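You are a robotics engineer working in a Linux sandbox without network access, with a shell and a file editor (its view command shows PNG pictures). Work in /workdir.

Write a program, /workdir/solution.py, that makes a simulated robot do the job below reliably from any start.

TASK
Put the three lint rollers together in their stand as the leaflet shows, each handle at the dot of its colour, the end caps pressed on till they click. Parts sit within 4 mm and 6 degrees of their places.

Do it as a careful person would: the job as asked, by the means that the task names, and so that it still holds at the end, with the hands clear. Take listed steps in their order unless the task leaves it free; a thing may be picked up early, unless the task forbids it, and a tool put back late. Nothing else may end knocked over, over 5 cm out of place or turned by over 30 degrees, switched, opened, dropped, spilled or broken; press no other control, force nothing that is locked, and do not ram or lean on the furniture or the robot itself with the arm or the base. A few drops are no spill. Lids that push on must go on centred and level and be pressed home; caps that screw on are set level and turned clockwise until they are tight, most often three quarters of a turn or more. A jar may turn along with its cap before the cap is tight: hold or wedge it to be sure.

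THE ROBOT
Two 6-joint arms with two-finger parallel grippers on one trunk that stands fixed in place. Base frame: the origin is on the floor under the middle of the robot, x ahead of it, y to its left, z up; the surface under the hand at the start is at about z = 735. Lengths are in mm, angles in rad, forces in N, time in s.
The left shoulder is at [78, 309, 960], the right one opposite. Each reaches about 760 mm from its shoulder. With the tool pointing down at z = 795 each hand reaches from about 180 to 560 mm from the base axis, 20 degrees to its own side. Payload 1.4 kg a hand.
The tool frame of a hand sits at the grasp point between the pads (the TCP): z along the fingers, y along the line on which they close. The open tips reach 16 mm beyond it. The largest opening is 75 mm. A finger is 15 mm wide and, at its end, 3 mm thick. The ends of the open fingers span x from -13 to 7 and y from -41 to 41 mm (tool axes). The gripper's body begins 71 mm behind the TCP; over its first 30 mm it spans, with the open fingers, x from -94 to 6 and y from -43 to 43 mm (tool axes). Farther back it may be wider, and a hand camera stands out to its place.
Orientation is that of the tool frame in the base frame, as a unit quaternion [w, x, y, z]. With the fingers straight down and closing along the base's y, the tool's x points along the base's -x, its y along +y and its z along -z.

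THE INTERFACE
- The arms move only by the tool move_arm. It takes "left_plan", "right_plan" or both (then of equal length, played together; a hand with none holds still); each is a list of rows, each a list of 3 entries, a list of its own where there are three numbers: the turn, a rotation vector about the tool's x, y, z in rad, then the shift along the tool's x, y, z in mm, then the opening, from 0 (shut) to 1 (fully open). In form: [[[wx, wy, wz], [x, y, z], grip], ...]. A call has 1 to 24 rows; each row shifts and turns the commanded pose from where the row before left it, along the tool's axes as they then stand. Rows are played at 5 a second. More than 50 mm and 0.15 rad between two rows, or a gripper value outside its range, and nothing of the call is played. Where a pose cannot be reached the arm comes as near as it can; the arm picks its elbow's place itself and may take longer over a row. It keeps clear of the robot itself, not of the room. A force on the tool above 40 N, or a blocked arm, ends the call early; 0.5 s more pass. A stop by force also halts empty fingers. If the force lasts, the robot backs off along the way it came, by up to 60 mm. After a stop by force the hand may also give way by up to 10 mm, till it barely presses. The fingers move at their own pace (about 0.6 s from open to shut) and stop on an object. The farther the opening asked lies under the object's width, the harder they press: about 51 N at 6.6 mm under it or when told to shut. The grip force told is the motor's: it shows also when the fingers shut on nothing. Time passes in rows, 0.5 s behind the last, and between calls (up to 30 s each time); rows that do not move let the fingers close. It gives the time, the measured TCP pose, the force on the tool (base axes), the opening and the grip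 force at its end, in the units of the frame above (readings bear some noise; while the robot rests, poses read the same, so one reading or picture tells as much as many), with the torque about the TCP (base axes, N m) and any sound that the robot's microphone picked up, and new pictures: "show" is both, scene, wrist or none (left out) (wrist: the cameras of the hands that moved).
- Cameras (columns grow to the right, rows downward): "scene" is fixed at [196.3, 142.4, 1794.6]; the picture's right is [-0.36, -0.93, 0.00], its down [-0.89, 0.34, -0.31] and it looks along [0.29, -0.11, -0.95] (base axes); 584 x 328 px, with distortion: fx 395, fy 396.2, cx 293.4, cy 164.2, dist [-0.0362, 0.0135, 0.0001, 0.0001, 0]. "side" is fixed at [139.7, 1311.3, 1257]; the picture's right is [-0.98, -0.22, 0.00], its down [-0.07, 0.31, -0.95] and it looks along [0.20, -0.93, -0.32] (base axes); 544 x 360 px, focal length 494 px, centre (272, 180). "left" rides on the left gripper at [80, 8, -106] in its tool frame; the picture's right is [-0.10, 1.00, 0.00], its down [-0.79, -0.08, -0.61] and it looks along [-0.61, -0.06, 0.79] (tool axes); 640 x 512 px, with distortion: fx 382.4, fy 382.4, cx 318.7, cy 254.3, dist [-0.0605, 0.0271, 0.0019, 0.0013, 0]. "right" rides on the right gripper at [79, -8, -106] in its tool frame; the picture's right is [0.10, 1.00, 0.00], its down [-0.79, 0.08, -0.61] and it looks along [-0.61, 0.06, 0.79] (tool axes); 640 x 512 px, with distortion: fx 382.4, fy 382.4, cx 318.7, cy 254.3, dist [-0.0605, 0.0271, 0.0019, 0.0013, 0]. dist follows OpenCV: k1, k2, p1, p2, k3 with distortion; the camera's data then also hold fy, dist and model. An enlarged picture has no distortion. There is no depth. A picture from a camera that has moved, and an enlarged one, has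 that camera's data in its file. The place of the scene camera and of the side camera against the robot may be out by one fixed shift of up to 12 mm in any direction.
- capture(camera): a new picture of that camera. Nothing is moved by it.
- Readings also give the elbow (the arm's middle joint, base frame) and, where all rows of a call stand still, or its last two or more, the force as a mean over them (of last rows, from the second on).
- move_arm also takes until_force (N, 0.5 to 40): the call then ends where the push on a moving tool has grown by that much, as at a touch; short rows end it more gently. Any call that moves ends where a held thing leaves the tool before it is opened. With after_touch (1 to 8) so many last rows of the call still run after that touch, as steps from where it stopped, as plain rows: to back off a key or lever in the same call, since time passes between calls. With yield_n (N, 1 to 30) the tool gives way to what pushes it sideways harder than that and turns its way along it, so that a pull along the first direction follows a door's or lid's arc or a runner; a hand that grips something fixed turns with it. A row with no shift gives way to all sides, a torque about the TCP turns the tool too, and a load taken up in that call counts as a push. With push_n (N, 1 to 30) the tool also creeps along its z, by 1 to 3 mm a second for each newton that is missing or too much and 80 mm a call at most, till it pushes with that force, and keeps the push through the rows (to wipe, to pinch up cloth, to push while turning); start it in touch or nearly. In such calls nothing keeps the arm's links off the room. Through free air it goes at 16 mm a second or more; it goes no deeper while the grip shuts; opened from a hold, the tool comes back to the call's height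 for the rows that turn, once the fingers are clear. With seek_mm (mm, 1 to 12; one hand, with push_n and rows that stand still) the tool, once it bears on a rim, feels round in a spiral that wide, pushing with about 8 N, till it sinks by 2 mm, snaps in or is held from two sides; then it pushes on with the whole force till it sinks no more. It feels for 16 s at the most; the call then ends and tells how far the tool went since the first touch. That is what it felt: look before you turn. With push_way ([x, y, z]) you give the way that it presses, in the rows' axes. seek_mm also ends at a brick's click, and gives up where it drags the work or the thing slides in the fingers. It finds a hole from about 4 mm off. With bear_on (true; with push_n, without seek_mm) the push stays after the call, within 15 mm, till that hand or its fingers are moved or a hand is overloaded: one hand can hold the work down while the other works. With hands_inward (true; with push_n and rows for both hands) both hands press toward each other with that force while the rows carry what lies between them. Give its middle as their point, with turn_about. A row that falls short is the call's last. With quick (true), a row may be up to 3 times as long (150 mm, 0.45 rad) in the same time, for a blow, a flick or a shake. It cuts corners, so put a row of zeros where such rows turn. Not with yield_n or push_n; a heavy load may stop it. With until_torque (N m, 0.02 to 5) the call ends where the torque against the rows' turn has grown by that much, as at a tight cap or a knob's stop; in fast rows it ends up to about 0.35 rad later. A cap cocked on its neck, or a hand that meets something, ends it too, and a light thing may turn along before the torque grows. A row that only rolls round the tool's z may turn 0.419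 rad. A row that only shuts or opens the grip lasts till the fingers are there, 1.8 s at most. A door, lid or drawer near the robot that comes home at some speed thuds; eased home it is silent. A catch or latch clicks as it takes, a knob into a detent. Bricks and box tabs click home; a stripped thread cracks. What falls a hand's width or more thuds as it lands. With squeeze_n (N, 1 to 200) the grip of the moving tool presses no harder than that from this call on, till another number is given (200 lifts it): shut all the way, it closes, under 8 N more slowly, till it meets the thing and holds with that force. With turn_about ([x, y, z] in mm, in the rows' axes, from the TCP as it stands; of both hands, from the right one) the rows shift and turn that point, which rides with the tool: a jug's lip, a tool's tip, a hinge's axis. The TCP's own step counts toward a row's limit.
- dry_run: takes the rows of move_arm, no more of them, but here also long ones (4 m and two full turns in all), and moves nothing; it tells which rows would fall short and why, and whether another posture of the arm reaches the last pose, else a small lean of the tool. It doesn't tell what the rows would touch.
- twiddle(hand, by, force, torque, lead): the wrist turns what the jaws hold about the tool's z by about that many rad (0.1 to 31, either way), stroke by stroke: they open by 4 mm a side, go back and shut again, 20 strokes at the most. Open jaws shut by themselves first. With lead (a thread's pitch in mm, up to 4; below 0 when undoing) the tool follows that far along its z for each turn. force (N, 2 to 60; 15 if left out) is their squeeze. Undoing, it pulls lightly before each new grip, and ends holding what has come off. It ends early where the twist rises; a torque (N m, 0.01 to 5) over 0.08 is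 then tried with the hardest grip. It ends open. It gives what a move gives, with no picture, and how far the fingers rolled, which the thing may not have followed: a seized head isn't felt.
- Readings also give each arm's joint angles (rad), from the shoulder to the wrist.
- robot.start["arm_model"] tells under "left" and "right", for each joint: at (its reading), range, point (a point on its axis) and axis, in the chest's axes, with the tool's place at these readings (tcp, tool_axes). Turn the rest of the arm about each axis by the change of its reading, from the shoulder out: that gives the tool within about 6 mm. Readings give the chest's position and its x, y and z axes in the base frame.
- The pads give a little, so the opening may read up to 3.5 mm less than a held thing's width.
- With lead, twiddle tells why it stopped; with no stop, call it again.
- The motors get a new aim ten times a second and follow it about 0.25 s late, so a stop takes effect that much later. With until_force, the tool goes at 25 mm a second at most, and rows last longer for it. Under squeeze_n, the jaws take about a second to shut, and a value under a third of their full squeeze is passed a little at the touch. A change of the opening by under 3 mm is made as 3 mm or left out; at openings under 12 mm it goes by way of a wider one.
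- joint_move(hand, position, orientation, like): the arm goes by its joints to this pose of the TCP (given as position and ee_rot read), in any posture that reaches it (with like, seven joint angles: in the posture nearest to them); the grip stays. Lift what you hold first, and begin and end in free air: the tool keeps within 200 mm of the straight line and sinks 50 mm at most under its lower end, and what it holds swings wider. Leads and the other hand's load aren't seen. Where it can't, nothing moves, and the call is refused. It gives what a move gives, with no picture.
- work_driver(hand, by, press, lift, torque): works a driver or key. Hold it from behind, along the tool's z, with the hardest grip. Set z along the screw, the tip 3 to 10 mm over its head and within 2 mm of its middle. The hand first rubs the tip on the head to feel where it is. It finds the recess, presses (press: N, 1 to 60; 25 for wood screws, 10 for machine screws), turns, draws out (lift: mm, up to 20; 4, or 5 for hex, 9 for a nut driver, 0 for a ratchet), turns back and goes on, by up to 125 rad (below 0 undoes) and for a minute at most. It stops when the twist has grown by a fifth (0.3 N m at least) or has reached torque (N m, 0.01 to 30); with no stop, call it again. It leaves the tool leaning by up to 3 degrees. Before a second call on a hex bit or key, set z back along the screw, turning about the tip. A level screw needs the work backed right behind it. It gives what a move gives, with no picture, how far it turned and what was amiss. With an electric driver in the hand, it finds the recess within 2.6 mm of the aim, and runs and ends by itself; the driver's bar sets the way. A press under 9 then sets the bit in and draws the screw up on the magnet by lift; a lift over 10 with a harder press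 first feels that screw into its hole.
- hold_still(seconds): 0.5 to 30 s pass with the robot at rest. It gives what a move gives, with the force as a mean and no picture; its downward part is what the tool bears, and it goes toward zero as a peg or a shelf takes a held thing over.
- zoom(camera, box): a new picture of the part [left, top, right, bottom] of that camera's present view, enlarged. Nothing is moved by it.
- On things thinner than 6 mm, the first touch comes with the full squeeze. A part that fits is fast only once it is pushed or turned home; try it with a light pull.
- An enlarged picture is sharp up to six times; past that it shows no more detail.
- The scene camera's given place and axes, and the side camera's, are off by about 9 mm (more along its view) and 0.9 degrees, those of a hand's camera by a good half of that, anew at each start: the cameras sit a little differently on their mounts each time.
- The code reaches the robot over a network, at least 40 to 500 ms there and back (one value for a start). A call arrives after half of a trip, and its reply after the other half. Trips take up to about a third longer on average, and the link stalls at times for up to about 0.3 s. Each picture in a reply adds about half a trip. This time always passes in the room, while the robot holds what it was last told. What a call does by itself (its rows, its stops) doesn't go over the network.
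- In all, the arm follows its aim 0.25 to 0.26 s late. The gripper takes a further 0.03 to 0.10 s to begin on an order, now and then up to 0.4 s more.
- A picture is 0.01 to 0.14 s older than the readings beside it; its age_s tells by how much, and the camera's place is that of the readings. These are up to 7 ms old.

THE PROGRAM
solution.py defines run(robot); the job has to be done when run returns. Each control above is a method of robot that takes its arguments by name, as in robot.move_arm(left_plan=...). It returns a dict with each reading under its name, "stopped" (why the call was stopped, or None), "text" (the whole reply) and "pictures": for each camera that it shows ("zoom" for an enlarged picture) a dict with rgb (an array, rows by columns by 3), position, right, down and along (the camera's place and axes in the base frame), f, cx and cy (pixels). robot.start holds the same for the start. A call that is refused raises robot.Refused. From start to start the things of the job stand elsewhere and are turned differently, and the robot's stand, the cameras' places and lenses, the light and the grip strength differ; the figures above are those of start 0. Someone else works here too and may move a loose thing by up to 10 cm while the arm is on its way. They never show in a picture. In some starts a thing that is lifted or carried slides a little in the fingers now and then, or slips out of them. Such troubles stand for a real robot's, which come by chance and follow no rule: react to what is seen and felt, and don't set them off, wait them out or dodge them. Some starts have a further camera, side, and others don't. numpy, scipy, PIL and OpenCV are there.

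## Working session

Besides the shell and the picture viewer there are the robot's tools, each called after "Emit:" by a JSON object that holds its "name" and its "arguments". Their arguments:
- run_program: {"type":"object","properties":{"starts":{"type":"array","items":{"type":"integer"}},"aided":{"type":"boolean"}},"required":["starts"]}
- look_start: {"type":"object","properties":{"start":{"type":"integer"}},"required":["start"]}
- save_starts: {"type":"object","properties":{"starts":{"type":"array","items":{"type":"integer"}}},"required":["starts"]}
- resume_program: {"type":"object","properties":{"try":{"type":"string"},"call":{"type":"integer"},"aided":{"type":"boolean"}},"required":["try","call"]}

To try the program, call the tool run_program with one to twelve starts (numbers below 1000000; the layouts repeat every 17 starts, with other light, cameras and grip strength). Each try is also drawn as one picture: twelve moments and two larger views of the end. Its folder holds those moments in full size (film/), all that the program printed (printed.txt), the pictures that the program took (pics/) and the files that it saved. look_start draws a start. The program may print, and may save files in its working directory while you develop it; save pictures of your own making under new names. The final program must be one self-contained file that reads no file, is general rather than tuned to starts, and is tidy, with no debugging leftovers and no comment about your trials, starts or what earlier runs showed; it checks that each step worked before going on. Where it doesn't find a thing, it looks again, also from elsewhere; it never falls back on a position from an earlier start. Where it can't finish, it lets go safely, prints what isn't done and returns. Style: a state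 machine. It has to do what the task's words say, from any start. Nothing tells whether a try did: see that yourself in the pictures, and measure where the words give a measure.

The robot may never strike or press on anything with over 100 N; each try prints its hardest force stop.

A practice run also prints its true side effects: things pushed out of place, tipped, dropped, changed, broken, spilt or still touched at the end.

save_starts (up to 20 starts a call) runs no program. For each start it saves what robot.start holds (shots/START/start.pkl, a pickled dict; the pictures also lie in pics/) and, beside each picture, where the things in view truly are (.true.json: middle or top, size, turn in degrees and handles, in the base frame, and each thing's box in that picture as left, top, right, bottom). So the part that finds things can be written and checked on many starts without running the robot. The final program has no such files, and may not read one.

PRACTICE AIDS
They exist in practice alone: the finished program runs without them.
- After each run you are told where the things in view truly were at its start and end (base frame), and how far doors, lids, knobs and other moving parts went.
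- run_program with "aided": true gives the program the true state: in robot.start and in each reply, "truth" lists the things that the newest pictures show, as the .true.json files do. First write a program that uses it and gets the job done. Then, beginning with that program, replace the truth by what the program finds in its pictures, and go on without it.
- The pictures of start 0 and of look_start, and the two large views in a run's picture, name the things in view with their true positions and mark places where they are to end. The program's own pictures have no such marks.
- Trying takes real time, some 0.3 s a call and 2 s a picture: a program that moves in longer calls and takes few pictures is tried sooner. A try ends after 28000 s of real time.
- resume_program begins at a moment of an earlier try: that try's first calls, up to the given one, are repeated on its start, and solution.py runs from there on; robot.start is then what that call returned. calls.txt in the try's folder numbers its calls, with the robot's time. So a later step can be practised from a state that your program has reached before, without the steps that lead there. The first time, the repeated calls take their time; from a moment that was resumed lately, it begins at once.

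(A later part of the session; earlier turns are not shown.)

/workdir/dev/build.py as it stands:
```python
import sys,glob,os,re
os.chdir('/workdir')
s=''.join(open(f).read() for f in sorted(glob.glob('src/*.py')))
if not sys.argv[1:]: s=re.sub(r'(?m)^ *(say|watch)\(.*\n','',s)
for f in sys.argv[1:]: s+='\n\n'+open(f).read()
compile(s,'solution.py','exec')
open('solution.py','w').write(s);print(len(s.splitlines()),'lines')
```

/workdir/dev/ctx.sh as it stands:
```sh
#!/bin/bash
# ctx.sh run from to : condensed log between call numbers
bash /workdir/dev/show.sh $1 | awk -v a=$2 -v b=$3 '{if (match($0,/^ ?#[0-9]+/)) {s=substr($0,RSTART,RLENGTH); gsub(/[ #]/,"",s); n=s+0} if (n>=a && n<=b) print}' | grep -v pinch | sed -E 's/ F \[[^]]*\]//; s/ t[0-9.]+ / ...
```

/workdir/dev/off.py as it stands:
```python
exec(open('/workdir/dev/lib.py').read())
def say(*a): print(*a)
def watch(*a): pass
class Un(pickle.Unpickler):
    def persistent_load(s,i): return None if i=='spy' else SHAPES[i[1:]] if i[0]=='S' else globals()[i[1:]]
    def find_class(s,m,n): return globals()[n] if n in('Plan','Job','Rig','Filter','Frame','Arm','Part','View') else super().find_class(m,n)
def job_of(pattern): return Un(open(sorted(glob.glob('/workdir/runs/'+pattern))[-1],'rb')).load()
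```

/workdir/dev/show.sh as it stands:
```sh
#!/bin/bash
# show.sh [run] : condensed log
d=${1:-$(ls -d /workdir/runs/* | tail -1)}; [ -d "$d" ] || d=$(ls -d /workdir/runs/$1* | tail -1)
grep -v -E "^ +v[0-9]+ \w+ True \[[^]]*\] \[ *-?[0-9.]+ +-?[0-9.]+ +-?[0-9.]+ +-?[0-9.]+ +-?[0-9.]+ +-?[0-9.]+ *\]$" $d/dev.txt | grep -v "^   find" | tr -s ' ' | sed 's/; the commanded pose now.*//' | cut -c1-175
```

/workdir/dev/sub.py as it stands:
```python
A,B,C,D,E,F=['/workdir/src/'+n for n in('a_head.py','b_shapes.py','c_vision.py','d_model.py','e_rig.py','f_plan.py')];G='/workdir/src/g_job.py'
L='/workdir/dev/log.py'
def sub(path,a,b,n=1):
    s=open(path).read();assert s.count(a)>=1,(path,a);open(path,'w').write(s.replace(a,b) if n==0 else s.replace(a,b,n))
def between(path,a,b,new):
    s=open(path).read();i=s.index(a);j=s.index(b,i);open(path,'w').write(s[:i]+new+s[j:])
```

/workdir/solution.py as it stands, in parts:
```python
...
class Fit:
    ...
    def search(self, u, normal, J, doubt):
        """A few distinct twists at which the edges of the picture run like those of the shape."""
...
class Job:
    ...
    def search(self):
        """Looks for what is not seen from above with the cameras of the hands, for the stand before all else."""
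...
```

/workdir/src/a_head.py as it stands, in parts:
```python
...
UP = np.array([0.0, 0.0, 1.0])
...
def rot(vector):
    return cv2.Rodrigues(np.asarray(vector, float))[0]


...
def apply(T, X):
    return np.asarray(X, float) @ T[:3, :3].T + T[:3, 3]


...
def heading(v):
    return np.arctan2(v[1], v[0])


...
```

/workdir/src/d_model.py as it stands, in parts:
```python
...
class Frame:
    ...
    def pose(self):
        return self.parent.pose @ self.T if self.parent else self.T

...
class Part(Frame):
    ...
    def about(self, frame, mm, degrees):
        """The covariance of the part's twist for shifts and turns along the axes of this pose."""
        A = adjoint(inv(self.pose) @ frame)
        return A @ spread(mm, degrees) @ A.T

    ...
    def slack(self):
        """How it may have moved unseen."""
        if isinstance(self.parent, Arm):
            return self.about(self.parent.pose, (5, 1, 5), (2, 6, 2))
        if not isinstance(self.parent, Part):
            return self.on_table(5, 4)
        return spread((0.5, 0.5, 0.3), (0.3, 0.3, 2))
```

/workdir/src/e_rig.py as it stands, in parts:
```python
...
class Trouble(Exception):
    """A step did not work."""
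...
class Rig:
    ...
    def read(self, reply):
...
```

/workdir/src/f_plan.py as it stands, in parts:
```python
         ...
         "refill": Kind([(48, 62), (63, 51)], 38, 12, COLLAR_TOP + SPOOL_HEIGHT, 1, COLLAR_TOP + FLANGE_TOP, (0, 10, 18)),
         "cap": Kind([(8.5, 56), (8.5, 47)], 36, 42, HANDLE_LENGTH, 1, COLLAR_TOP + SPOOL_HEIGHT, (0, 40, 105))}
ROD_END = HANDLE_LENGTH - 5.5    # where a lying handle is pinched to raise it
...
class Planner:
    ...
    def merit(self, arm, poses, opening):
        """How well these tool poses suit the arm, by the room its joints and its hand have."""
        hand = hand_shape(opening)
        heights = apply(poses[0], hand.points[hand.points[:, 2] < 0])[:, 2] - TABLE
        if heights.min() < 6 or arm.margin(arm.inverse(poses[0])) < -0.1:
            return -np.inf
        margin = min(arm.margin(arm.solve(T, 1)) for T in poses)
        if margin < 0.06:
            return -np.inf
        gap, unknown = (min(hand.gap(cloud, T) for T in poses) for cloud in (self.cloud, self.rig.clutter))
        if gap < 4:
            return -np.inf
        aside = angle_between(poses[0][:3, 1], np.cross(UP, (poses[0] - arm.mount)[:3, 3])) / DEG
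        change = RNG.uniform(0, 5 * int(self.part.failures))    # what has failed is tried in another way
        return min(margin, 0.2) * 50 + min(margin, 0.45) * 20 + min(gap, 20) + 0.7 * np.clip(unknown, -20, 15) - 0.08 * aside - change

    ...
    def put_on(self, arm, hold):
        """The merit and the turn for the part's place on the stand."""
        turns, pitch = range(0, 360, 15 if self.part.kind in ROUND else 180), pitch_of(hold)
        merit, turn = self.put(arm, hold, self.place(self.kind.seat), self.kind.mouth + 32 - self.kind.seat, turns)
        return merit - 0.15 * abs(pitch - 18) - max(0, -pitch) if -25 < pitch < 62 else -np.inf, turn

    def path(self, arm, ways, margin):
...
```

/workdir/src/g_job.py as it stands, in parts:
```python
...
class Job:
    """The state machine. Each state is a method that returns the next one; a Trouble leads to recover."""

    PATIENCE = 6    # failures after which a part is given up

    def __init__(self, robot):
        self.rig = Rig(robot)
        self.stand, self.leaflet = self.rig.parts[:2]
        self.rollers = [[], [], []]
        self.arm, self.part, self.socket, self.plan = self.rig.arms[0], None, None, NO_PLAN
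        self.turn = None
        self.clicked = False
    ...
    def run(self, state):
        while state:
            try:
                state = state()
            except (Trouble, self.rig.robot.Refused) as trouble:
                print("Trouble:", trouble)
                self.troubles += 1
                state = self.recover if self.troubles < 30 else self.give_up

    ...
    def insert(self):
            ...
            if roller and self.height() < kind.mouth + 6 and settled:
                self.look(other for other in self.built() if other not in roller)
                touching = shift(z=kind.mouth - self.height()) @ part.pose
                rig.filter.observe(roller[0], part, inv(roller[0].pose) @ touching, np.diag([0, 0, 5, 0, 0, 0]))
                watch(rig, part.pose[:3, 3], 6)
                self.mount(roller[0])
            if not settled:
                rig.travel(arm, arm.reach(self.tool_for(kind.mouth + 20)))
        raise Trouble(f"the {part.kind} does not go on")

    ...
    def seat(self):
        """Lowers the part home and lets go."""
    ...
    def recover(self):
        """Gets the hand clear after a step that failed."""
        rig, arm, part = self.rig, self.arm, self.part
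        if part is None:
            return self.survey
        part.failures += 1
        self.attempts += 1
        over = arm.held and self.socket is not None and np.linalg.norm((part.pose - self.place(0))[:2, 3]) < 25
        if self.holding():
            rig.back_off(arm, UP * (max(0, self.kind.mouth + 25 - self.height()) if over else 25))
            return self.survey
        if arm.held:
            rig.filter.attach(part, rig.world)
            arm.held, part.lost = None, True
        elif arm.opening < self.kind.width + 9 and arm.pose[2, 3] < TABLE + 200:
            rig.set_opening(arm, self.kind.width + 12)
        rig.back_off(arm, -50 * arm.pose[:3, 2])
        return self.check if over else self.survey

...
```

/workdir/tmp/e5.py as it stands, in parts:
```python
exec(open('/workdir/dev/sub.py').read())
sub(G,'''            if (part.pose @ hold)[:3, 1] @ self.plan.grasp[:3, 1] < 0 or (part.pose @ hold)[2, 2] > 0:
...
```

View /workdir/tmp/a.png

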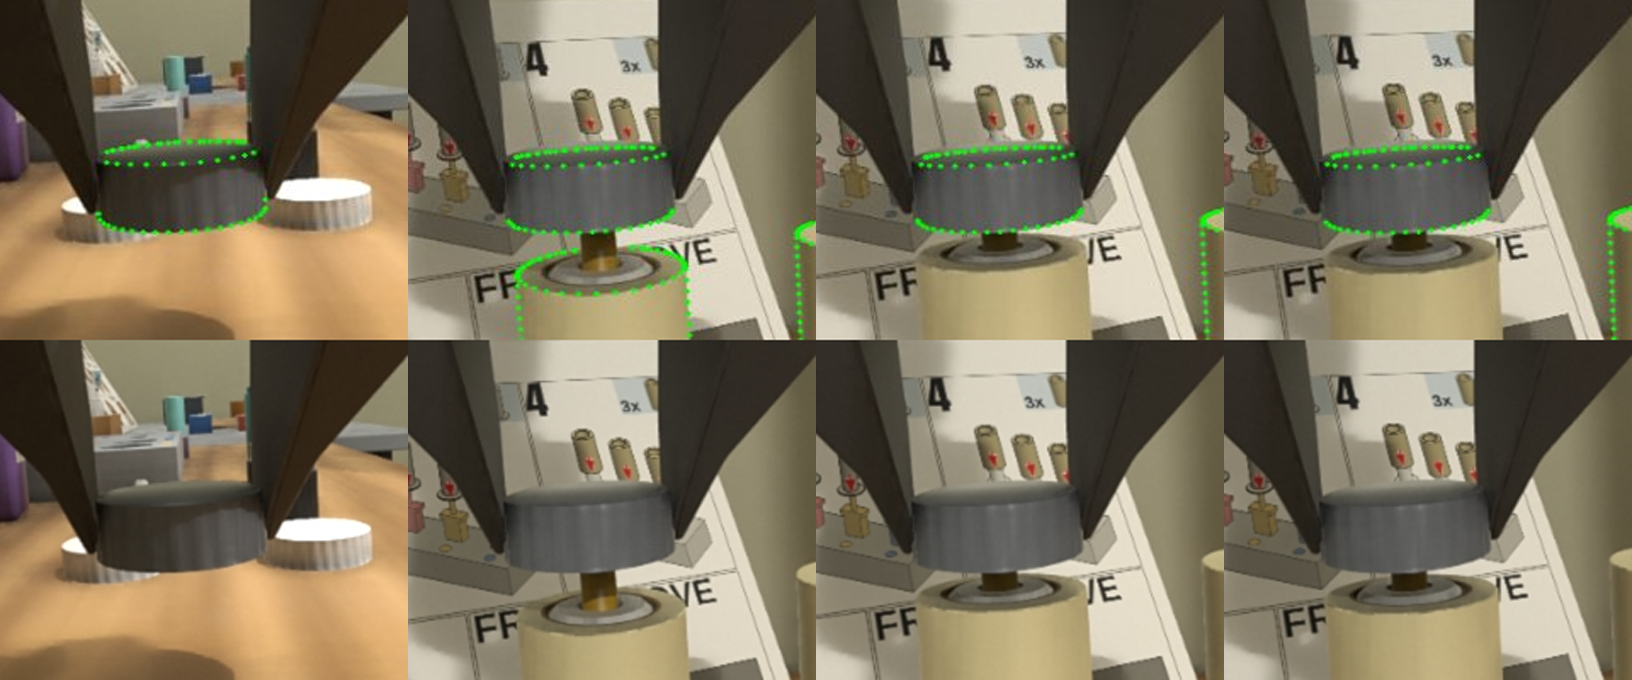

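```bash
cd /workdir; cat > tmp/t23.py <<'EOF'
import re,glob,numpy as np
for f in sorted(glob.glob('runs/04[0-7]_*/dev.txt')):
    prev=None;name=''
    for l in open(f):
        m=re.match(r'#(\d+) t\S+ +(\w+) ?(\w*\d)? ',l)
        if not m: continue
        if m[3]: name=m[3]
        h=re.search(r' p(\d+) .*in hand \[(.*?)\] a(-?\d+)',l)
        if not h or m[2] in('RAISE_HANDLE','STAND_HANDLE','RECOVER'): prev=None;continue
        x=np.array(h[2].split(),float);a=float(h[3]);p=np.radians(a)
        if prev is not None:
            d=x-prev[0]
            if (np.linalg.norm(d)>1.6 or abs(a-prev[1])>2) and prev[2] not in ('RELEASE',) and not(name.startswith('handle') and m[2] in('watch','RELEASE') and 'off' not in l):
                print(f[5:-8],m[1],prev[2],m[2],name,'a%.0f'%a,'fwd %.1f up %.1f y %.1f rot %.0f'%(-d[0]*np.cos(p)+d[2]*np.sin(p),-(d[0]*np.sin(p)+d[2]*np.cos(p)),d[1],a-prev[1]))
        prev=x,a,m[2]
EOF
python3 tmp/t23.py | awk '{print}' | sort -k5,5 | cut -c1-90 > tmp/slides.txt; wc -l tmp/slides.txt; grep -v " handle" tmp/slides.txt | head -70; grep -c " handle" tmp/slides.txt; grep " handle" tmp/slides.txt | shuf -n 25 --random-source=solution.py
```

```text
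88 tmp/slides.txt
046_start47 506 watch watch cap0 a49 fwd 2.6 up -1.1 y -0.4 rot 2
046_start47 521 watch watch cap0 a46 fwd -2.4 up 1.2 y 0.4 rot -3
047_start59 574 BRING INSERT cap0 a49 fwd 2.9 up -1.2 y -0.5 rot 2
041_start0 622 LIFT SET_DOWN cap1 a47 fwd -2.4 up 0.6 y -0.1 rot 1
046_start52 445 BRING INSERT cap1 a19 fwd -0.3 up 0.2 y 0.0 rot 4
047_start54 849 SET_DOWN RELEASE cap1 a40 fwd 0.3 up -0.1 y 0.0 rot -5
047_start54 870 LIFT BRING cap1 a29 fwd 4.6 up -2.5 y -0.2 rot -1
047_start62 483 BRING INSERT cap1 a25 fwd -0.1 up -0.0 y -0.1 rot 3
041_start39 491 LIFT SET_DOWN cap2 a-27 fwd -2.6 up 0.1 y 0.1 rot 1
046_start90 574 LIFT SET_DOWN cap2 a-26 fwd -2.1 up -0.1 y 0.1 rot 0
041_start30 357 BRING INSERT refill0 a22 fwd -0.1 up -3.4 y 0.4 rot 0
041_start33 558 BRING INSERT refill0 a41 fwd 0.3 up 0.5 y -0.5 rot 3
046_start52 321 INSERT watch refill0 a21 fwd -2.7 up 1.3 y 0.2 rot -1
046_start99 529 LIFT BRING refill0 a31 fwd 2.3 up -1.2 y 0.1 rot 1
046_start99 532 BRING INSERT refill0 a30 fwd -1.9 up 0.5 y 0.2 rot -1
047_start46 381 LIFT BRING refill0 a23 fwd 1.9 up -1.1 y 0.1 rot 2
047_start46 384 BRING INSERT refill0 a21 fwd -2.1 up 1.5 y -0.5 rot -2
040_start0 513 LIFT BRING refill1 a41 fwd 2.2 up -0.4 y -0.5 rot 3
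040_start0 521 INSERT watch refill1 a38 fwd -2.5 up 0.8 y 0.3 rot -3
040_start25 451 INSERT watch refill1 a41 fwd 0.2 up -1.3 y 0.8 rot 3
041_start35 349 BRING INSERT refill1 a0 fwd 1.4 up -1.4 y -0.1 rot 0
041_start39 382 BRING INSERT refill1 a21 fwd 0.2 up -5.2 y -0.1 rot -1
046_start102 396 BRING INSERT refill1 a55 fwd -1.2 up -2.4 y -0.1 rot -1
046_start33 492 SET_DOWN RELEASE refill1 a-0 fwd -1.3 up 1.1 y 0.3 rot 1
046_start52 364 LIFT SET_DOWN refill1 a46 fwd 0.4 up -17.0 y 0.0 rot 0
046_start52 384 BRING INSERT refill1 a45 fwd -0.6 up -8.2 y 0.1 rot -2
040_start21 372 LIFT BRING refill2 a21 fwd -1.4 up 0.9 y 0.3 rot -1
041_start30 392 LIFT BRING refill2 a47 fwd 0.2 up 2.0 y 0.1 rot 1
041_start33 508 LIFT SET_DOWN refill2 a-2 fwd -0.1 up 1.7 y -0.1 rot -1
041_start41 470 SET_DOWN RELEASE refill2 a50 fwd -1.0 up -13.0 y 0.2 rot -4
046_start48 445 LIFT BRING refill2 a30 fwd 2.1 up -0.8 y 0.1 rot 1
040_start25 344 LIFT BRING spool0 a46 fwd -2.0 up 1.0 y -0.4 rot 0
040_start29 290 LIFT BRING spool0 a22 fwd -1.5 up 0.8 y -0.0 rot 0
041_start20 260 LIFT BRING spool0 a22 fwd -1.5 up 0.9 y -0.1 rot 0
041_start31 305 LIFT BRING spool0 a55 fwd 2.7 up -0.4 y -0.3 rot 0
041_start32 239 LIFT BRING spool0 a22 fwd -1.9 up 1.3 y 0.0 rot 0
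046_start45 285 BRING INSERT spool0 a22 fwd -1.7 up 0.8 y -0.1 rot 1
046_start49 275 LIFT BRING spool0 a22 fwd -1.6 up 0.5 y -0.1 rot 1
046_start52 229 LIFT BRING spool0 a22 fwd -2.0 up 0.6 y -0.0 rot 0
047_start33 409 LIFT BRING spool0 a30 fwd -1.9 up 0.4 y 0.2 rot 1
047_start53 387 LIFT BRING spool0 a31 fwd -2.1 up 0.5 y -0.1 rot 1
047_start57 327 LIFT BRING spool0 a22 fwd -1.5 up 0.7 y 0.2 rot 0
040_start27 270 LIFT BRING spool1 a35 fwd 3.1 up 0.1 y -0.5 rot 5
040_start27 273 BRING INSERT spool1 a41 fwd 3.5 up 0.8 y -0.1 rot 6
040_start27 280 INSERT watch spool1 a38 fwd 0.2 up -0.7 y -0.3 rot -3
040_start27 282 watch watch spool1 a31 fwd -9.3 up 1.3 y 0.7 rot -7
041_start0 378 LIFT BRING spool1 a30 fwd -2.5 up 0.9 y 0.1 rot 1
041_start32 268 LIFT BRING spool1 a23 fwd -1.7 up 0.6 y 0.0 rot 1
041_start33 415 LIFT BRING spool1 a22 fwd -1.6 up 0.4 y -0.0 rot 1
041_start35 231 LIFT BRING spool1 a22 fwd -1.6 up 0.5 y -0.1 rot 0
041_start41 312 LIFT BRING spool1 a30 fwd -2.3 up 1.1 y 0.0 rot 0
046_start102 297 LIFT BRING spool1 a30 fwd -2.0 up 0.7 y -0.1 rot 0
046_start33 353 LIFT BRING spool1 a22 fwd -1.4 up 0.8 y 0.0 rot 0
047_start33 438 LIFT BRING spool1 a22 fwd -2.1 up 0.9 y -0.1 rot 0
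047_start53 412 LIFT BRING spool1 a39 fwd 1.7 up 0.5 y -0.1 rot 1
047_start54 392 LIFT BRING spool1 a30 fwd -1.7 up 0.5 y -0.1 rot 1
047_start55 253 LIFT BRING spool1 a15 fwd -2.2 up 1.2 y 0.4 rot 0
047_start56 353 BRING INSERT spool1 a16 fwd -1.1 up -4.7 y 0.1 rot 2
047_start57 273 LIFT BRING spool1 a22 fwd -1.5 up 0.9 y 0.0 rot 0
047_start58 320 INSERT watch spool1 a38 fwd -1.6 up 4.0 y 0.2 rot 0
040_start0 481 LIFT BRING spool2 a31 fwd -1.7 up 0.6 y -0.1 rot 1
040_start25 292 BRING INSERT spool2 a29 fwd -1.8 up 0.3 y 0.2 rot 0
041_start0 344 LIFT BRING spool2 a31 fwd -1.6 up 0.4 y -0.1 rot 1
041_start20 288 LIFT BRING spool2 a22 fwd -1.4 up 0.8 y 0.0 rot 1
041_start45 609 LIFT BRING spool2 a30 fwd -2.2 up 0.7 y 0.0 rot 0
046_start102 323 LIFT BRING spool2 a30 fwd -2.4 up 1.0 y 0.0 rot 0
046_start48 358 INSERT watch spool2 a19 fwd 3.4 up -1.7 y -0.2 rot -2
046_start49 302 LIFT BRING spool2 a22 fwd -2.1 up 0.4 y 0.1 rot 0
046_start90 266 BRING INSERT spool2 a7 fwd -1.6 up -1.1 y -0.1 rot 0
047_start33 483 LIFT BRING spool2 a22 fwd -2.0 up 0.5 y 0.1 rot 1
11
041_start0 289 BRING INSERT handle0 a28 fwd -3.1 up 1.4 y 0.3 rot -1
047_start33 62 LIFT BRING handle0 a21 fwd 0.9 up -1.4 y -0.1 rot -1
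041_start45 416 LIFT SET_DOWN handle2 a57 fwd -1.3 up -27.1 y -0.0 rot 2
040_start23 316 LIFT BRING handle2 a15 fwd 3.2 up -3.5 y -0.2 rot 0
040_start0 295 BRING INSERT handle0 a27 fwd -2.5 up 1.3 y 0.2 rot -1
041_start33 64 LIFT BRING handle0 a21 fwd -1.5 up 0.7 y 0.0 rot -1
046_start33 45 LIFT SET_DOWN handle0 a76 fwd -4.2 up 5.9 y 0.1 rot -4
041_start31 73 LIFT BRING handle2 a22 fwd 0.6 up -1.5 y -0.2 rot 0
041_start45 438 LIFT BRING handle2 a22 fwd 2.9 up 5.4 y -0.1 rot 0
047_start53 108 BRING INSERT handle1 a34 fwd -3.7 up 0.3 y 0.2 rot -3
041_start20 147 LIFT BRING handle2 a15 fwd -1.5 up 1.8 y 0.1 rot 0
```

```bash
cd /workdir; cat > tmp/t24.py <<'EOF'
import re,glob,sys,numpy as np,collections
rows=collections.defaultdict(list)
for f in sorted(sum((glob.glob(f'runs/{p}*/dev.txt') for p in sys.argv[1:]),[])):
    cur=None;lift=None
    for l in open(f):
        m=re.match(r'#(\d+) t\S+ ([A-Z_]+) ([a-z]+)\d (\w) ',l)
        if m:
            h=re.search(r'in hand \[(.*?)\] a(-?\d+)',l)
            if cur: rows[cur[0]].append((*cur[1:],m[2]));cur=None
            if m[2]=='LIFT': lift=np.array(h[1].split(),float)
            if m[2]=='INSERT':
                d=np.array(h[1].split(),float)-lift;p=np.radians(float(h[2]))
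                cur=[m[3],f[5:-8],int(m[1]),m[4],int(h[2]),round(float(-d[0]*np.cos(p)+d[2]*np.sin(p)),1),0,0]
        elif cur and l.startswith('   settle'): cur[-2]+=l.split()[1]=='True';cur[-1]+=l.split()[1]!='True'
for k,r in rows.items():
    print(k,len(r),'tries',sorted(collections.Counter(x[5] for x in r).items()),'unsettled',sum(x[6] for x in r))
    for lo,hi in((-30,15),(15,26),(26,36),(36,44),(44,70)):
        s=[x for x in r if lo<=x[3]<hi];print('   pitch',lo,hi,len(s),'first %.2f'%np.mean([x[5]==1 for x in s]+[1]*(not s)),'fwd %.1f'%np.mean([x[4] for x in s]+[0]*(not s)),[(x[0][1:3]+'/'+x[0][9:],x[1],x[2],x[4],x[5]) for x in s if x[5]>2])
EOF
python3 tmp/t24.py 040 041 046 047 | tr -d "'" | cut -c1-260
```

```text
handle 130 tries [(1, 125), (2, 2), (3, 2), (8, 1)] unsettled 1
   pitch -30 15 43 first 0.95 fwd -0.4 [(46/52, 192, l, -0.4, 3)]
   pitch 15 26 65 first 0.98 fwd -0.3 []
   pitch 26 36 14 first 0.93 fwd -1.1 [(47/53, 108, l, -4.2, 8)]
   pitch 36 44 6 first 0.83 fwd -1.1 [(46/51, 174, l, -1.6, 3)]
   pitch 44 70 2 first 1.00 fwd -1.5 []
spool 128 tries [(1, 124), (2, 3), (8, 1)] unsettled 2
   pitch -30 15 11 first 1.00 fwd -0.1 []
   pitch 15 26 71 first 1.00 fwd -0.9 []
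   pitch 26 36 27 first 0.93 fwd -0.8 []
   pitch 36 44 13 first 0.85 fwd 1.6 [(47/53, 415, l, 1.9, 8)]
   pitch 44 70 6 first 1.00 fwd -0.1 []
refill 124 tries [(1, 122), (2, 2)] unsettled 2
   pitch -30 15 4 first 1.00 fwd -0.1 []
   pitch 15 26 56 first 1.00 fwd -0.6 []
   pitch 26 36 27 first 1.00 fwd -0.1 []
   pitch 36 44 23 first 0.96 fwd 0.3 []
   pitch 44 70 14 first 0.93 fwd 0.2 []
cap 128 tries [(1, 114), (2, 6), (3, 1), (4, 2), (7, 1), (8, 4)] unsettled 4
   pitch -30 15 4 first 1.00 fwd -0.2 []
   pitch 15 26 85 first 0.98 fwd -0.1 []
   pitch 26 36 23 first 0.87 fwd 0.6 [(47/54, 873, l, 4.5, 8), (47/54, 962, l, 3.5, 8)]
   pitch 36 44 10 first 0.60 fwd 0.7 [(40/25, 508, l, 0.6, 4)]
   pitch 44 70 6 first 0.17 fwd 0.6 [(46/47, 489, l, 0.7, 4), (47/54, 666, r, -0.1, 7), (47/54, 754, r, -0.0, 8), (47/59, 574, l, 2.8, 8), (47/59, 769, l, 0.1, 3)]
```

```bash
cd /workdir; bash dev/ctx.sh 047_start56 45 125 150 | cut -c1-150 | head -40; for n in 047_start33; do grep -B6 "did not turn" runs/$n/dev.txt | cut -c1-150; done
```

```text
#45 LIFT handle1 l [373. 372. 754.] p1 o 6.50 g 56.10 | in hand [-0.4 0. 10.6] a90 tilt 90.4 true [ 0.6 0.8 -0. ]
#47 SET_DOWN handle1 l [375. 373. 787.] p0 o 6.50 g 55.90 | in hand [ 0.1 -0.1 10.6] a90 tilt 90.4 true [ 2.4 -0. -1.2]
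#50 RELEASE handle1 l [292. 378. 785.] p1 o 6.50 g 55.60 | in hand [-0.1 -0.1 10.9] a90 tilt 90.3 true [ 2.5 -0.3 -0.5]
#51 watch l [289. 378. 753.] p1 o 6.50 g 56.10 | in hand [-0.1 -0.1 10.9] a90 tilt 90.9 true [ 1.9 -1.1 0.5]
#54 CHOOSE handle1 l [292. 380. 814.] p1 o 23.60 g 0.00 
 plan handle1 [237. 360. 744.] 43.30 left pitch -20 yaw 19 [285. -35. 735.] cpu 0.55
#54 FETCH handle1 l [292. 380. 814.] p1 o 23.60 g 0.00 
 settle True 4 [-2.8 -1.1 3.4] -> [ 0.1 -0.2 0.2]
 v65 handle1 True [104 0.74 u0.37 s1] [104 0.74 u0.37 s1] [-0.1 -0.1 0.3 -0.2 -0.1 -0. ]
#66 LIFT handle1 l [291. 378. 753.] p21 o 6.80 g 56.20 | in hand [-1.4 0. 9.7] a69 tilt 90.2 true [ 2.6 -0.9 -0. ]
 v68 handle1 True [83 0.91 u0.39 s1] [82 0.90 u0.36 s0] [-1.2 -1.6 -0.3 -0.3 0.4 0.4]
#68 SET_DOWN handle1 l [293. 380. 786.] p20 o 6.80 g 55.80 | in hand [-1.5 -0.1 10.6] a69 tilt 89.3 true [ 1.6 -0.4 0.6]
!!!! TROUBLE no free way for the left arm
#69 RECOVER handle1 l [294. 380. 786.] p20 o 6.80 g 56.30 | in hand [-1.5 -0.1 10.6] a69 tilt 89.3 true [2.4 0.5 1. ]
#70 SURVEY handle1 l [296. 381. 809.] p19 o 6.80 g 56.60 | in hand [-1.5 -0.1 10.6] a69 tilt 88.5 true [ 1.5 -0.7 0.9]
 v0 stand0 False [12 0.05 u0.06 s0] [145 0.56 u0.20 s6] [ 3.1 11.6 -0. 0. 0. -1.8]
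 v0 refill2 True [128 0.79 u0.67 s1] [128 0.79 u0.66 s0] [-0.1 0. 0.1 -0. -0.1 5.5]
#89 CHOOSE handle1 l [ 24. 584. 1001.] p13 o 6.80 g 56.00 | in hand [-1.5 -0.1 10.6] a69 tilt 56.4 true [-3.5 -6.7 -2.7]
#89 PUT_BACK handle1 l [ 24. 584. 1001.] p13 o 6.80 g 56.00 | in hand [-1.5 -0.1 10.6] a69 tilt 56.4 true [-3.5 -6.7 -2.7]
#89 SET_DOWN handle1 l [ 24. 584. 1001.] p13 o 6.80 g 56.00 | in hand [-1.5 -0.1 10.6] a69 tilt 56.4 true [-3.5 -6.7 -2.7]
#92 STAND_HANDLE handle1 l [281. -27. 903.] p68 o 6.80 g 56.40 | in hand [-1.5 -0.1 10.6] a69 tilt 1.4 true [ 3.5 0.4 -1. ]
#94 watch l [281. -27. 903.] p68 o 6.80 g 56.40 | in hand [-1.5 -0.1 10.3] a69 tilt 1.4 true [ 3.5 0.2 -1.1]
#94 RELEASE handle1 l [281. -27. 903.] p68 o 6.80 g 56.40 | in hand [-1.5 -0.1 10.3] a69 tilt 1.4 true [ 3.5 0.2 -1.1]
#95 watch l [279. -28. 878.] p70 o 6.80 g 56.20 | in hand [-1.5 -0.1 10.3] a69 tilt 0.8 true [ 2.7 0.6 -1. ]
#98 CHOOSE handle1 l [289. 28. 897.] p70 o 23.90 g 0.10 
 plan handle1 [278. -38. 820.] 43.35 left pitch 46 yaw -107 cpu 2.01
#98 FETCH handle1 l [289. 28. 897.] p70 o 23.90 g 0.10 
 settle True 1 [-2.7 1.6 -3.4] -> [-0.1 -0.9 -0.9]
#107 LIFT handle1 l [279. -36. 873.] p46 o 6.80 g 56.40 | in hand [-3.3 0. 0.5] a46 tilt 0.2 true [2.6 0.7 0. ]
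#109 BRING handle1 l [279. -36. 906.] p46 o 6.80 g 56.40 | in hand [-2.4 -0.2 -0.2] a45 tilt 1.1 true [2.2 0.5 0.3]
#115 INSERT handle1 l [410. 77. 949.] p44 o 6.80 g 55.50 | in hand [-1.8 -0. -0.8] a44 tilt 0.2 off [-3.7 1.1] h76.1 true [-0.1 -0.5 0. ]
 settle True 1 [-2.9 3.4 5.5] -> [ 4.2 -2.9 11.3]
#120 watch l [418. 73. 926.] p44 o 6.80 g 56.00 | in hand [-1.6 -0. -1. ] a44 tilt 0.1 off [ 4.3 -2.9] h53.3 true [ 0.3 0.3 -0.2]
#121 watch l [419. 73. 909.] p42 o 6.80 g 55.90 | in hand [-1.6 -0. -1. ] a44 tilt 2.0 off [1.6 0.3] h36.1 true [0.7 0. 0. ]
#121 SEAT handle1 l [419. 73. 909.] p42 o 6.80 g 55.90 | in hand [-1.6 -0. -1. ] a44 tilt 2.0 off [1.6 0.3] h36.1 true [0.7 0. 0. ]
#122 watch l [416. 74. 881.] p44 o 6.80 g 55.90 | in hand [-1.6 -0. -1. ] a44 tilt 0.4 off [ 3. -1.] h8.0 true [ 1. -0.5 0.1]
#124 CHECK handle1 l [376. 79. 925.] p45 o 23.90 g 0.10 
 sits -0.11
   pinch 7.55 8.20 [0.4, 0.5, 0.4, 0.0]
   pinch 7.40 7.40 [2.9, 3.3, 3.1, 3.2]
   pinch 7.55 7.40 [3.5, 2.9, 2.8, 3.2]
   pinch 7.70 7.40 [2.6, 2.5, 2.7, 3.3]
#138 t197.2 RAISE_HANDLE handle1 l [446. 405. 753.] p21 o 7.40 g 3.30 F [-0.3 -0.3  0.5] | in hand [20.8 -0.3  2.1] a111 tilt 90.1 true [-3.2  3.9  0.
     v140 handle1 True [67 0.93 u0.01 s15] [65 0.96 u0.67 s10] [ 1.6 49.6  7.9 19.8 -0.7  0.7]
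!!!! TROUBLE a handle did not turn between the fingers
--
   pinch 7.25 12.10 [39.9, 39.1, 0.1, 0.5]
   pinch 7.40 7.80 [1.0, 0.8, 0.7, 1.5]
   pinch 7.25 7.40 [39.2, 39.1, 3.6, 3.8]
   pinch 7.40 7.80 [2.9, 2.8, 2.2, 2.9]
#290 t400.0 RAISE_HANDLE handle1 l [441. 410. 754.] p14 o 7.80 g 2.90 F [-0.5 -0.4 -0.2] | in hand [18.9 -0.   6.1] a105 tilt 90.5 true [-3.2  2.3  0.
     v292 handle1 None [44 0.51 u0.10 s43] [40 0.68 u0.07 s24] [ -3.  108.3  -2.2  34.9   0.8   0.5]
!!!! TROUBLE a handle did not turn between the fingers
```

```bash
cd /workdir; cat > tmp/e6.py <<'EOF'
exec(open('/workdir/dev/sub.py').read())
sub(D,'''        """How it may have moved unseen."""
        if isinstance(self.parent, Arm):
            return self.about(self.parent.pose, (5, 1, 5), (2, 6, 2))
''','''        """How it may have moved unseen: down and round between the fingers, across the table, or within its seat."""
        if isinstance(self.parent, Arm):
            tool = self.parent.pose
            return self.about(pose(rot(heading(tool[:3, 1]) * UP), apply(tool, (0, 0, 6))), (0.6, 0.8, 6), (5, 2, 2))
''')
sub(F,'''        return merit - 0.15 * abs(pitch - 18) - max(0, -pitch) if -25 < pitch < 62 else -np.inf, turn
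''','''        edge_on = max(0, pitch - 31) * (self.part.kind == "cap")    # the camera then cannot tell how far off a cap is
        return merit - 0.15 * abs(pitch - 18) - max(0, -pitch) - 2 * edge_on if -25 < pitch < 62 else -np.inf, turn
''')
sub(G,'''        raise Trouble(f"the {part.kind} does not go on")''','''        self.attempts += 1
        raise Trouble(f"the {part.kind} does not go on")''')
EOF
python3 tmp/e6.py; python3 dev/build.py dev/log.py; echo /workdir/runs/047_start54/job0586_recover.pkl > tmp/resume; (OMP_NUM_THREADS=1 python3 dev/plans.py 0 1 2 3 4 5 6 7 8 > tmp/p0.txt &  OMP_NUM_THREADS=1 python3 dev/plans.py 9 10 11 12 13 14 15 16 > tmp/p1.txt; wait); cat tmp/p0.txt tmp/p1.txt
```

```text
2039 lines
0 18s l49/p15^40l47/p30 l49/p22^40l47/p22 l48/p22^40l47/p22 l43/p38 l44/p30 l45/p30 l42/p38 r35/p55 l43/p30 l39/p30 l39/p22 r49/p15>l40/p22
1 17s l48/p-0^40l47/p15 l47/p15^40l47/p15 l46/p-0^40l47/p15 l44/p22 l45/p15 l43/p22 l45/p15 l39/p38 l42/p38 l40/p15 l38/p15 l40/p15
2 11s l40/p22^40l48/p30 l49/p15^40l47/p30 l46/p15^40l46/p38 l45/p30 l37/p46 l42/p46 l43/p46 l41/p38 r42/p55 l37/p30 l39/p30 l28/p38
3 15s l47/p8^40l48/p22 l48/p15^40l48/p22 l47/p22^40l47/p22 l33/p15 l45/p30 l43/p30 l44/p30 l42/p22 r41/p55 l37/p30 l39/p22 l40/p22
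4 17s l46/p8^40l48/p15 l48/p22^40l49/p15 l47/p22^40l48/p22 l44/p22 l44/p22 l44/p22 l45/p22 l44/p22 l45/p22 l40/p15 l40/p22 l40/p22
5 19s l35/p-0>l44/p-20/t0>l47/p15 l44/p-10^40l47/p15 l43/p-10^40l46/p15 l38/p38 l46/p22 l33/p8 l44/p22 l42/p22 l44/p22 l35/p22 l31/p8 l32/p15
6 17s l43/p-0^40l48/p15 l48/p8^40l47/p15 l47/p15^40l47/p22 l43/p22 l40/p38 l45/p22 l46/p22 l42/p30 l41/p22 l39/p15 l39/p22 l40/p22
7 13s l35/p15^40l48/p22 l48/p15^40l47/p30 l48/p30^40l46/p30 l45/p30 l45/p30 l43/p38 l45/p30 l41/p30 r32/p55 l39/p22 l39/p30 l38/p30
8 14s l48/p8^40l49/p22 l49/p8^40l48/p22 l48/p15^40l47/p22 l45/p22 l43/p30 l44/p30 l45/p22 l41/p30 r44/p38 l40/p22 l36/p30 l39/p30
9 20s l41/p-20/t0>l48/p15 l48/p-0^40l48/p15 l45/p-0^40l47/p15 l42/p22 l44/p22 l41/p30 l45/p22 l43/p30 r44/p38 l37/p22 l40/p22 l38/p22
10 15s l47/p8^40l48/p22 l47/p8^40l47/p22 l48/p22^40l46/p22 l44/p22 l42/p30 l43/p30 l44/p22 l43/p22 l42/p22 l40/p22 l39/p22 l39/p22
11 23s l31/p-10/t0>l47/p15 l46/p-10^40l47/p15 l47/p-0^40l46/p22 l40/p22 l28/p8 l44/p22 l33/p-0 l44/p22 r45/p30 l37/p22 l37/p15 r38/p-28>l38/p22
12 25s l42/p-10^40l49/p15 l48/p-0^40l48/p15 l47/p-0^40l47/p15 l44/p22 l46/p-20>l44/p22 l41/p15 l45/p22 l43/p22 l42/p15 l38/p22 l39/p15 r41/p-28>l38/p22
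13 20s l36/p-10^40l48/p15 l45/p-10^40l47/p15 l47/p-0^40l46/p15 l41/p22 l46/p22 l41/p22 l45/p15 l44/p22 r43/p46 l29/p8 l40/p15 l38/p-28>l38/p22
14 25s l41/p-10^40l49/p15 l44/p-10^40l47/p15 l46/p-10^40l47/p22 l45/p22 l28/p8 l41/p-20>r43/p30 l44/p22 l44/p22 r44/p30 l40/p15 r28/p-28>l37/p15 l39/p30
15 15s l49/p15^40l48/p22 l49/p8^40l49/p22 l47/p8^40l48/p15 l43/p30 l44/p22 l46/p22 l43/p38 l43/p30 l43/p38 l40/p22 l39/p22 l40/p22
16 29s l37/p-10/t0>l47/p22 l49/p15^40l48/p15 l47/p-0^40l47/p15 r45/p30 l45/p22 l35/p-20>l45/p22 r30/p46 r40/p38 l43/p22 r39/p22 l28/p-20>l38/p15 l40/p15
```

Emit:
{"name": "resume_program", "arguments": {"try": "047_start54", "call": 586, "aided": true}}

```text
start 54: the program ran to its end; ended at 1121 s after 244 calls; force stops 0; side effects: none; picture: runs/048_start54/film.png
truly, at the start (base frame, mm): roller stand middle [485.0, 210.0, 758.0], turned -90.0 degrees; red roller handle middle [476.0, 458.0, 744.0], turned -91.0 degrees; roller spool middle [399.0, 320.0, 774.0], turned 65.0 degrees; sticky refill middle [395.0, 226.0, 772.0], turned 161.0 degrees; yellow roller handle middle [477.0, 524.0, 744.0], turned -91.0 degrees; roller spool middle [559.0, 260.0, 774.0], turned -91.0 degrees; sticky refill middle [438.0, -96.0, 772.0], turned 146.0 degrees; blue roller handle middle [477.0, 387.0, 744.0], turned -87.0 degrees; roller spool middle [311.0, 189.0, 774.0], turned 163.0 degrees; sticky refill middle [611.0, -146.0, 772.0], turned -160.0 degrees; roller end cap middle [399.0, 143.0, 741.0], turned 32.0 degrees; roller end cap middle [312.0, 72.0, 741.0], turned 119.0 degrees; roller end cap middle [359.0, -53.0, 741.0], turned -33.0 degrees; pot lid middle [375.0, -200.0, 740.0], turned -90.0 degrees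; pot lid middle [450.0, -200.0, 740.0], turned -90.0 degrees; bottle cap middle [375.0, -270.0, 747.0], turned -90.0 degrees
truly, at the end (base frame, mm): roller stand middle [485.0, 210.0, 758.0], turned -90.0 degrees; red roller handle middle [492.0, 282.0, 828.0], turned -90.0 degrees; roller spool middle [494.0, 210.0, 864.0], turned 48.0 degrees; sticky refill middle [493.0, 281.0, 865.0], turned 164.0 degrees; yellow roller handle middle [493.0, 210.0, 828.0], turned -90.0 degrees; roller spool middle [493.0, 282.0, 864.0], turned -47.0 degrees; sticky refill middle [493.0, 210.0, 865.0], turned 133.0 degrees; blue roller handle middle [493.0, 139.0, 828.0], turned -90.0 degrees; roller spool middle [493.0, 139.0, 864.0], turned -138.0 degrees; sticky refill middle [494.0, 140.0, 865.0], turned -117.0 degrees; roller end cap middle [492.0, 282.0, 911.0], turned 47.0 degrees; roller end cap middle [350.0, 17.0, 741.0], turned -120.0 degrees; roller end cap middle [493.0, 210.0, 911.0], turned 41.0 degrees; toothbrush handle middle [360.0, -560.0, 770.0], turned -90.0 degrees; lip balm middle [355.0, -630.0, 766.0], turned -90.0 degrees; night cream pot middle [355.0, -413.0, 750.0], turned -90.0 degrees
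Trouble: the cap is not where it was put
Trouble: the cap is not where it was put
Trouble: the cap is not where it was put
Trouble: the cap is not where it was put
Not done: cap of roller 3
```

```bash
cd /workdir; bash dev/ctx.sh 048_start54 638 900 190 | grep -v -E "^ v[0-9]+ (spool|refill|handle|stand)" | head -70; grep find runs/048_start54/dev.txt
```

```text
#658 LIFT cap1 r [391. 102. 752.] p45 o 35.00 g 36.00 | in hand [ 3.4 -0. 13.8] a-135 tilt 179.8
#660 SET_DOWN cap1 r [391. 103. 785.] p45 o 34.80 g 35.30 | in hand [ 3. 0. 14.5] a-135 tilt 179.8
#663 RELEASE cap1 r [365. -1. 793.] p30 o 34.80 g 34.50 | in hand [ 3. 0.1 14.4] a-135 tilt 104.9
#664 watch r [362. -3. 761.] p30 o 34.80 g 35.00 | in hand [ 3. 0.1 14.4] a-135 tilt 104.7
 v667 cap1 False [25 0.27 u0.06 s4] [27 0.29 u0.08 s3] [-6.8 -5.8 10.2 3.1 -4. -0. ]
!!!! TROUBLE the cap is not where it was put
#667 RECOVER cap1 r [378. -28. 811.] p30 o 51.80 g 0.10 
#668 SURVEY cap1 r [391. -49. 854.] p30 o 51.80 g 0.00 
#686 CHOOSE cap1 r [ 186. -563. 1009.] p17 o 51.80 g 0.10 
 plan cap1 [338. 17. 742.] 37.00 right pitch 46 yaw 79 [379. -6. 756.] cpu 2.33
#686 FETCH cap1 r [ 186. -563. 1009.] p17 o 51.80 g 0.10 
 v692 cap1 True [72 0.78 u0.69 s6] [74 0.80 u0.65 s1] [ 2.4 2.3 0.5 0.2 0.1 -2.2]
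 settle True 1 [-1.2 -1.5 1.1] -> [-0.6 -1. 0.3]
 v697 cap1 True [72 0.77 u0.41 s6] [73 0.78 u0.42 s6] [1.1 0.1 0.2 0.3 0.1 0.9]
#698 LIFT cap1 r [339. 12. 751.] p45 o 34.60 g 38.10 | in hand [ 2.7 -0. 14.3] a-134 tilt 179.8
#700 SET_DOWN cap1 r [339. 13. 788.] p46 o 34.60 g 38.30 | in hand [ 1.9 0.2 15.4] a-135 tilt 179.3
#703 RELEASE cap1 r [379. -8. 796.] p30 o 34.60 g 38.40 | in hand [ 1.9 0.2 15.5] a-135 tilt 104.9
#704 watch r [377. -10. 762.] p30 o 34.60 g 38.60 | in hand [ 1.9 0.2 15.5] a-135 tilt 104.5
 v707 cap1 False [26 0.28 u0.08 s3] [30 0.32 u0.12 s4] [-7. -0.6 10.8 1.5 -7. 0.1]
!!!! TROUBLE the cap is not where it was put
#707 RECOVER cap1 r [400. -28. 812.] p31 o 51.60 g 0.00 
#708 SURVEY cap1 r [409. -53. 857.] p31 o 51.60 g 0.00 
#726 CHOOSE cap1 r [ 184. -563. 1011.] p17 o 51.60 g 0.10 
 plan cap1 [346. 2. 742.] 30.88 right pitch 38 yaw -243 [373. 4. 756.] cpu 2.36
#726 FETCH cap1 r [ 184. -563. 1011.] p17 o 51.60 g 0.10 
 v732 cap1 True [58 0.64 u0.31 s2] [61 0.67 u0.36 s1] [-0.8 -1.3 0.4 -0.2 -0.1 -0. ]
 settle False 10 [-3.2 -2.4 0.5] -> [-2. -2. 0.3]
 v746 cap1 True [64 0.70 u0.42 s3] [64 0.70 u0.42 s3] [ 0.6 0.5 -0.2 0.2 -0. 0.8]
#747 LIFT cap1 r [348. -5. 752.] p38 o 34.50 g 38.90 | in hand [ 1.2 -0. 15.1] a-142 tilt 179.9
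#749 SET_DOWN cap1 r [348. -4. 786.] p38 o 34.50 g 38.90 | in hand [ 0.5 0.1 16.1] a-142 tilt 179.7
#753 RELEASE cap1 r [374. 2. 795.] p37 o 34.50 g 38.80 | in hand [ 0.6 0.1 16. ] a-142 tilt 105.1
#754 watch r [370. 0. 763.] p37 o 34.50 g 39.10 | in hand [ 0.6 0.1 16. ] a-142 tilt 104.9
 v757 cap1 False [18 0.20 u0.10 s2] [23 0.25 u0.07 s2] [-9. 4.5 10.3 -1. -2. -0. ]
!!!! TROUBLE the cap is not where it was put
#757 RECOVER cap1 r [388. -29. 810.] p37 o 52.50 g 0.00 
#758 SURVEY cap1 r [404. -56. 848.] p37 o 52.50 g 0.00 
#776 CHOOSE cap1 r [ 183. -561. 1010.] p16 o 52.50 g 0.10 
 plan cap1 [344. 22. 742.] 29.19 right pitch 46 yaw -241 [369. -9. 756.] cpu 2.07
#776 FETCH cap1 r [ 183. -561. 1010.] p16 o 52.50 g 0.10 
 v782 cap1 True [62 0.67 u0.34 s1] [66 0.72 u0.43 s1] [ 0.6 0.9 -0.1 -0.1 0.3 3.5]
 v784 cap1 True [66 0.72 u0.46 s2] [64 0.70 u0.42 s1] [-0.9 0. -0.3 0.1 -0.2 -1.3]
 settle True 1 [-2.3 -1.4 2. ] -> [-0.1 0.1 -0.1]
 v787 cap1 True [69 0.75 u0.37 s5] [71 0.76 u0.46 s5] [ 1.1 -0.2 0.3 0.2 0.1 2.1]
#788 LIFT cap1 r [348. 16. 751.] p46 o 35.00 g 37.10 | in hand [ 2.7 -0. 14.1] a-134 tilt 179.9
#790 SET_DOWN cap1 r [349. 17. 785.] p46 o 35.00 g 37.40 | in hand [ 2.5 0.3 14.5] a-134 tilt 179.6
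 v794 cap1 True [56 0.76 u0.57 s3] [65 0.84 u0.49 s4] [ 5.2 9.6 3.3 3.2 -2.2 1. ]
#794 RELEASE cap1 r [369. -11. 793.] p29 o 35.00 g 37.40 | in hand [-2.4 0.3 24.1] a-131 tilt 101.3
#795 watch r [367. -11. 773.] p26 o 35.00 g 37.40 | in hand [-2.4 0.3 24.1] a-131 tilt 104.8
 v798 cap1 False [13 0.19 u0.03 s1] [13 0.19 u0.03 s1] [-4.6 2.6 0.8 0.9 1.6 0. ]
!!!! TROUBLE the cap is not where it was put
#798 RECOVER cap1 r [379. -32. 825.] p26 o 52.00 g 0.00 
#799 SURVEY cap1 r [390. -51. 869.] p26 o 52.00 g 0.00 
#817 CHOOSE cap1 r [ 185. -563. 1009.] p16 o 52.00 g 0.10 
#817 INSPECT cap1 r [ 185. -563. 1009.] p16 o 52.00 g 0.10 
 sits -0.24
 sits -0.13
 sits 0.65
#827 FINISH cap1 r [396. 113. 961.] p40 o 52.00 g 0.10 
END real 330.37
   find cap1 True [394. 105. 742.] [0.98 0.96 0.91 0.84 0.56]
   find cap1 True [338.  17. 742.] [0.94 0.88 0.8  0.66 0.64]
   find cap1 True [346.   2. 742.] [0.98 0.96 0.91 0.79 0.66]
   find cap1 True [344.  22. 742.] [0.98 0.94 0.91 0.8  0.71]
   find cap1 True [351.  18. 742.] [0.98 0.96 0.86 0.83 0.74]
```

```bash
cd /workdir; cat > tmp/e7.py <<'EOF'
exec(open('/workdir/dev/sub.py').read())
sub(F,"(0, 40, 105))}","(0, 40, 94, 98))}")
sub(F,"RNG.uniform(0, 5 * int(self.part.failures))","RNG.uniform(0, 5 * min(int(self.part.failures), 3))")
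sub(G,"PATIENCE = 6 ","PATIENCE = 10 ")
sub(G,"self.troubles < 30","self.troubles < 45")
EOF
python3 tmp/e7.py; python3 dev/build.py dev/log.py; ls runs/048_start54/job* | sed 's/.*\///' | tr '\n' ' '; (OMP_NUM_THREADS=1 python3 dev/plans.py cap 0 1 2 3 4 5 6 7 8 > tmp/p0.txt &  OMP_NUM_THREADS=1 python3 dev/plans.py cap 9 10 11 12 13 14 15 16 > tmp/p1.txt; wait); cat tmp/p0.txt tmp/p1.txt
```

```text
2039 lines
job0586_recover.pkl job0587_survey.pkl job0605_choose.pkl job0616_bring.pkl job0619_insert.pkl job0625_press.pkl job0630_seat.pkl job0632_check.pkl job0635_choose.pkl job0667_recover.pkl job0668_survey.pkl job0686_choose.pkl job0707_recover.pkl job0708_survey.pkl job0726_choose.pkl job0757_recover.pkl job0758_survey.pkl job0776_choose.pkl job0798_recover.pkl job0799_survey.pkl job0817_choose.pkl Traceback (most recent call last):
  File "/workdir/dev/plans.py", line 53, in <module>
    for s in map(int,sys.argv[1+bool(drop):]): layout(s,drop,np.random.default_rng(s))
                                               ~~~~~~^^^^^^^^^^^^^^^^^^^^^^^^^^^^^^^^^
  File "/workdir/dev/plans.py", line 43, in layout
    tilt,roll,_=RESTS[kind][0 if kind=='handle' else 1 if n%4 or kind!='cap' else 2]
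                ~~~~~~~~~~~^^^^^^^^^^^^^^^^^^^^^^^^^^^^^^^^^^^^^^^^^^^^^^^^^^^^^^^^^
IndexError: list index out of range
Traceback (most recent call last):
  File "/workdir/dev/plans.py", line 53, in <module>
    for s in map(int,sys.argv[1+bool(drop):]): layout(s,drop,np.random.default_rng(s))
                                               ~~~~~~^^^^^^^^^^^^^^^^^^^^^^^^^^^^^^^^^
  File "/workdir/dev/plans.py", line 43, in layout
    tilt,roll,_=RESTS[kind][0 if kind=='handle' else 1 if n%4 or kind!='cap' else 2]
                ~~~~~~~~~~~^^^^^^^^^^^^^^^^^^^^^^^^^^^^^^^^^^^^^^^^^^^^^^^^^^^^^^^^^
IndexError: list index out of range
```

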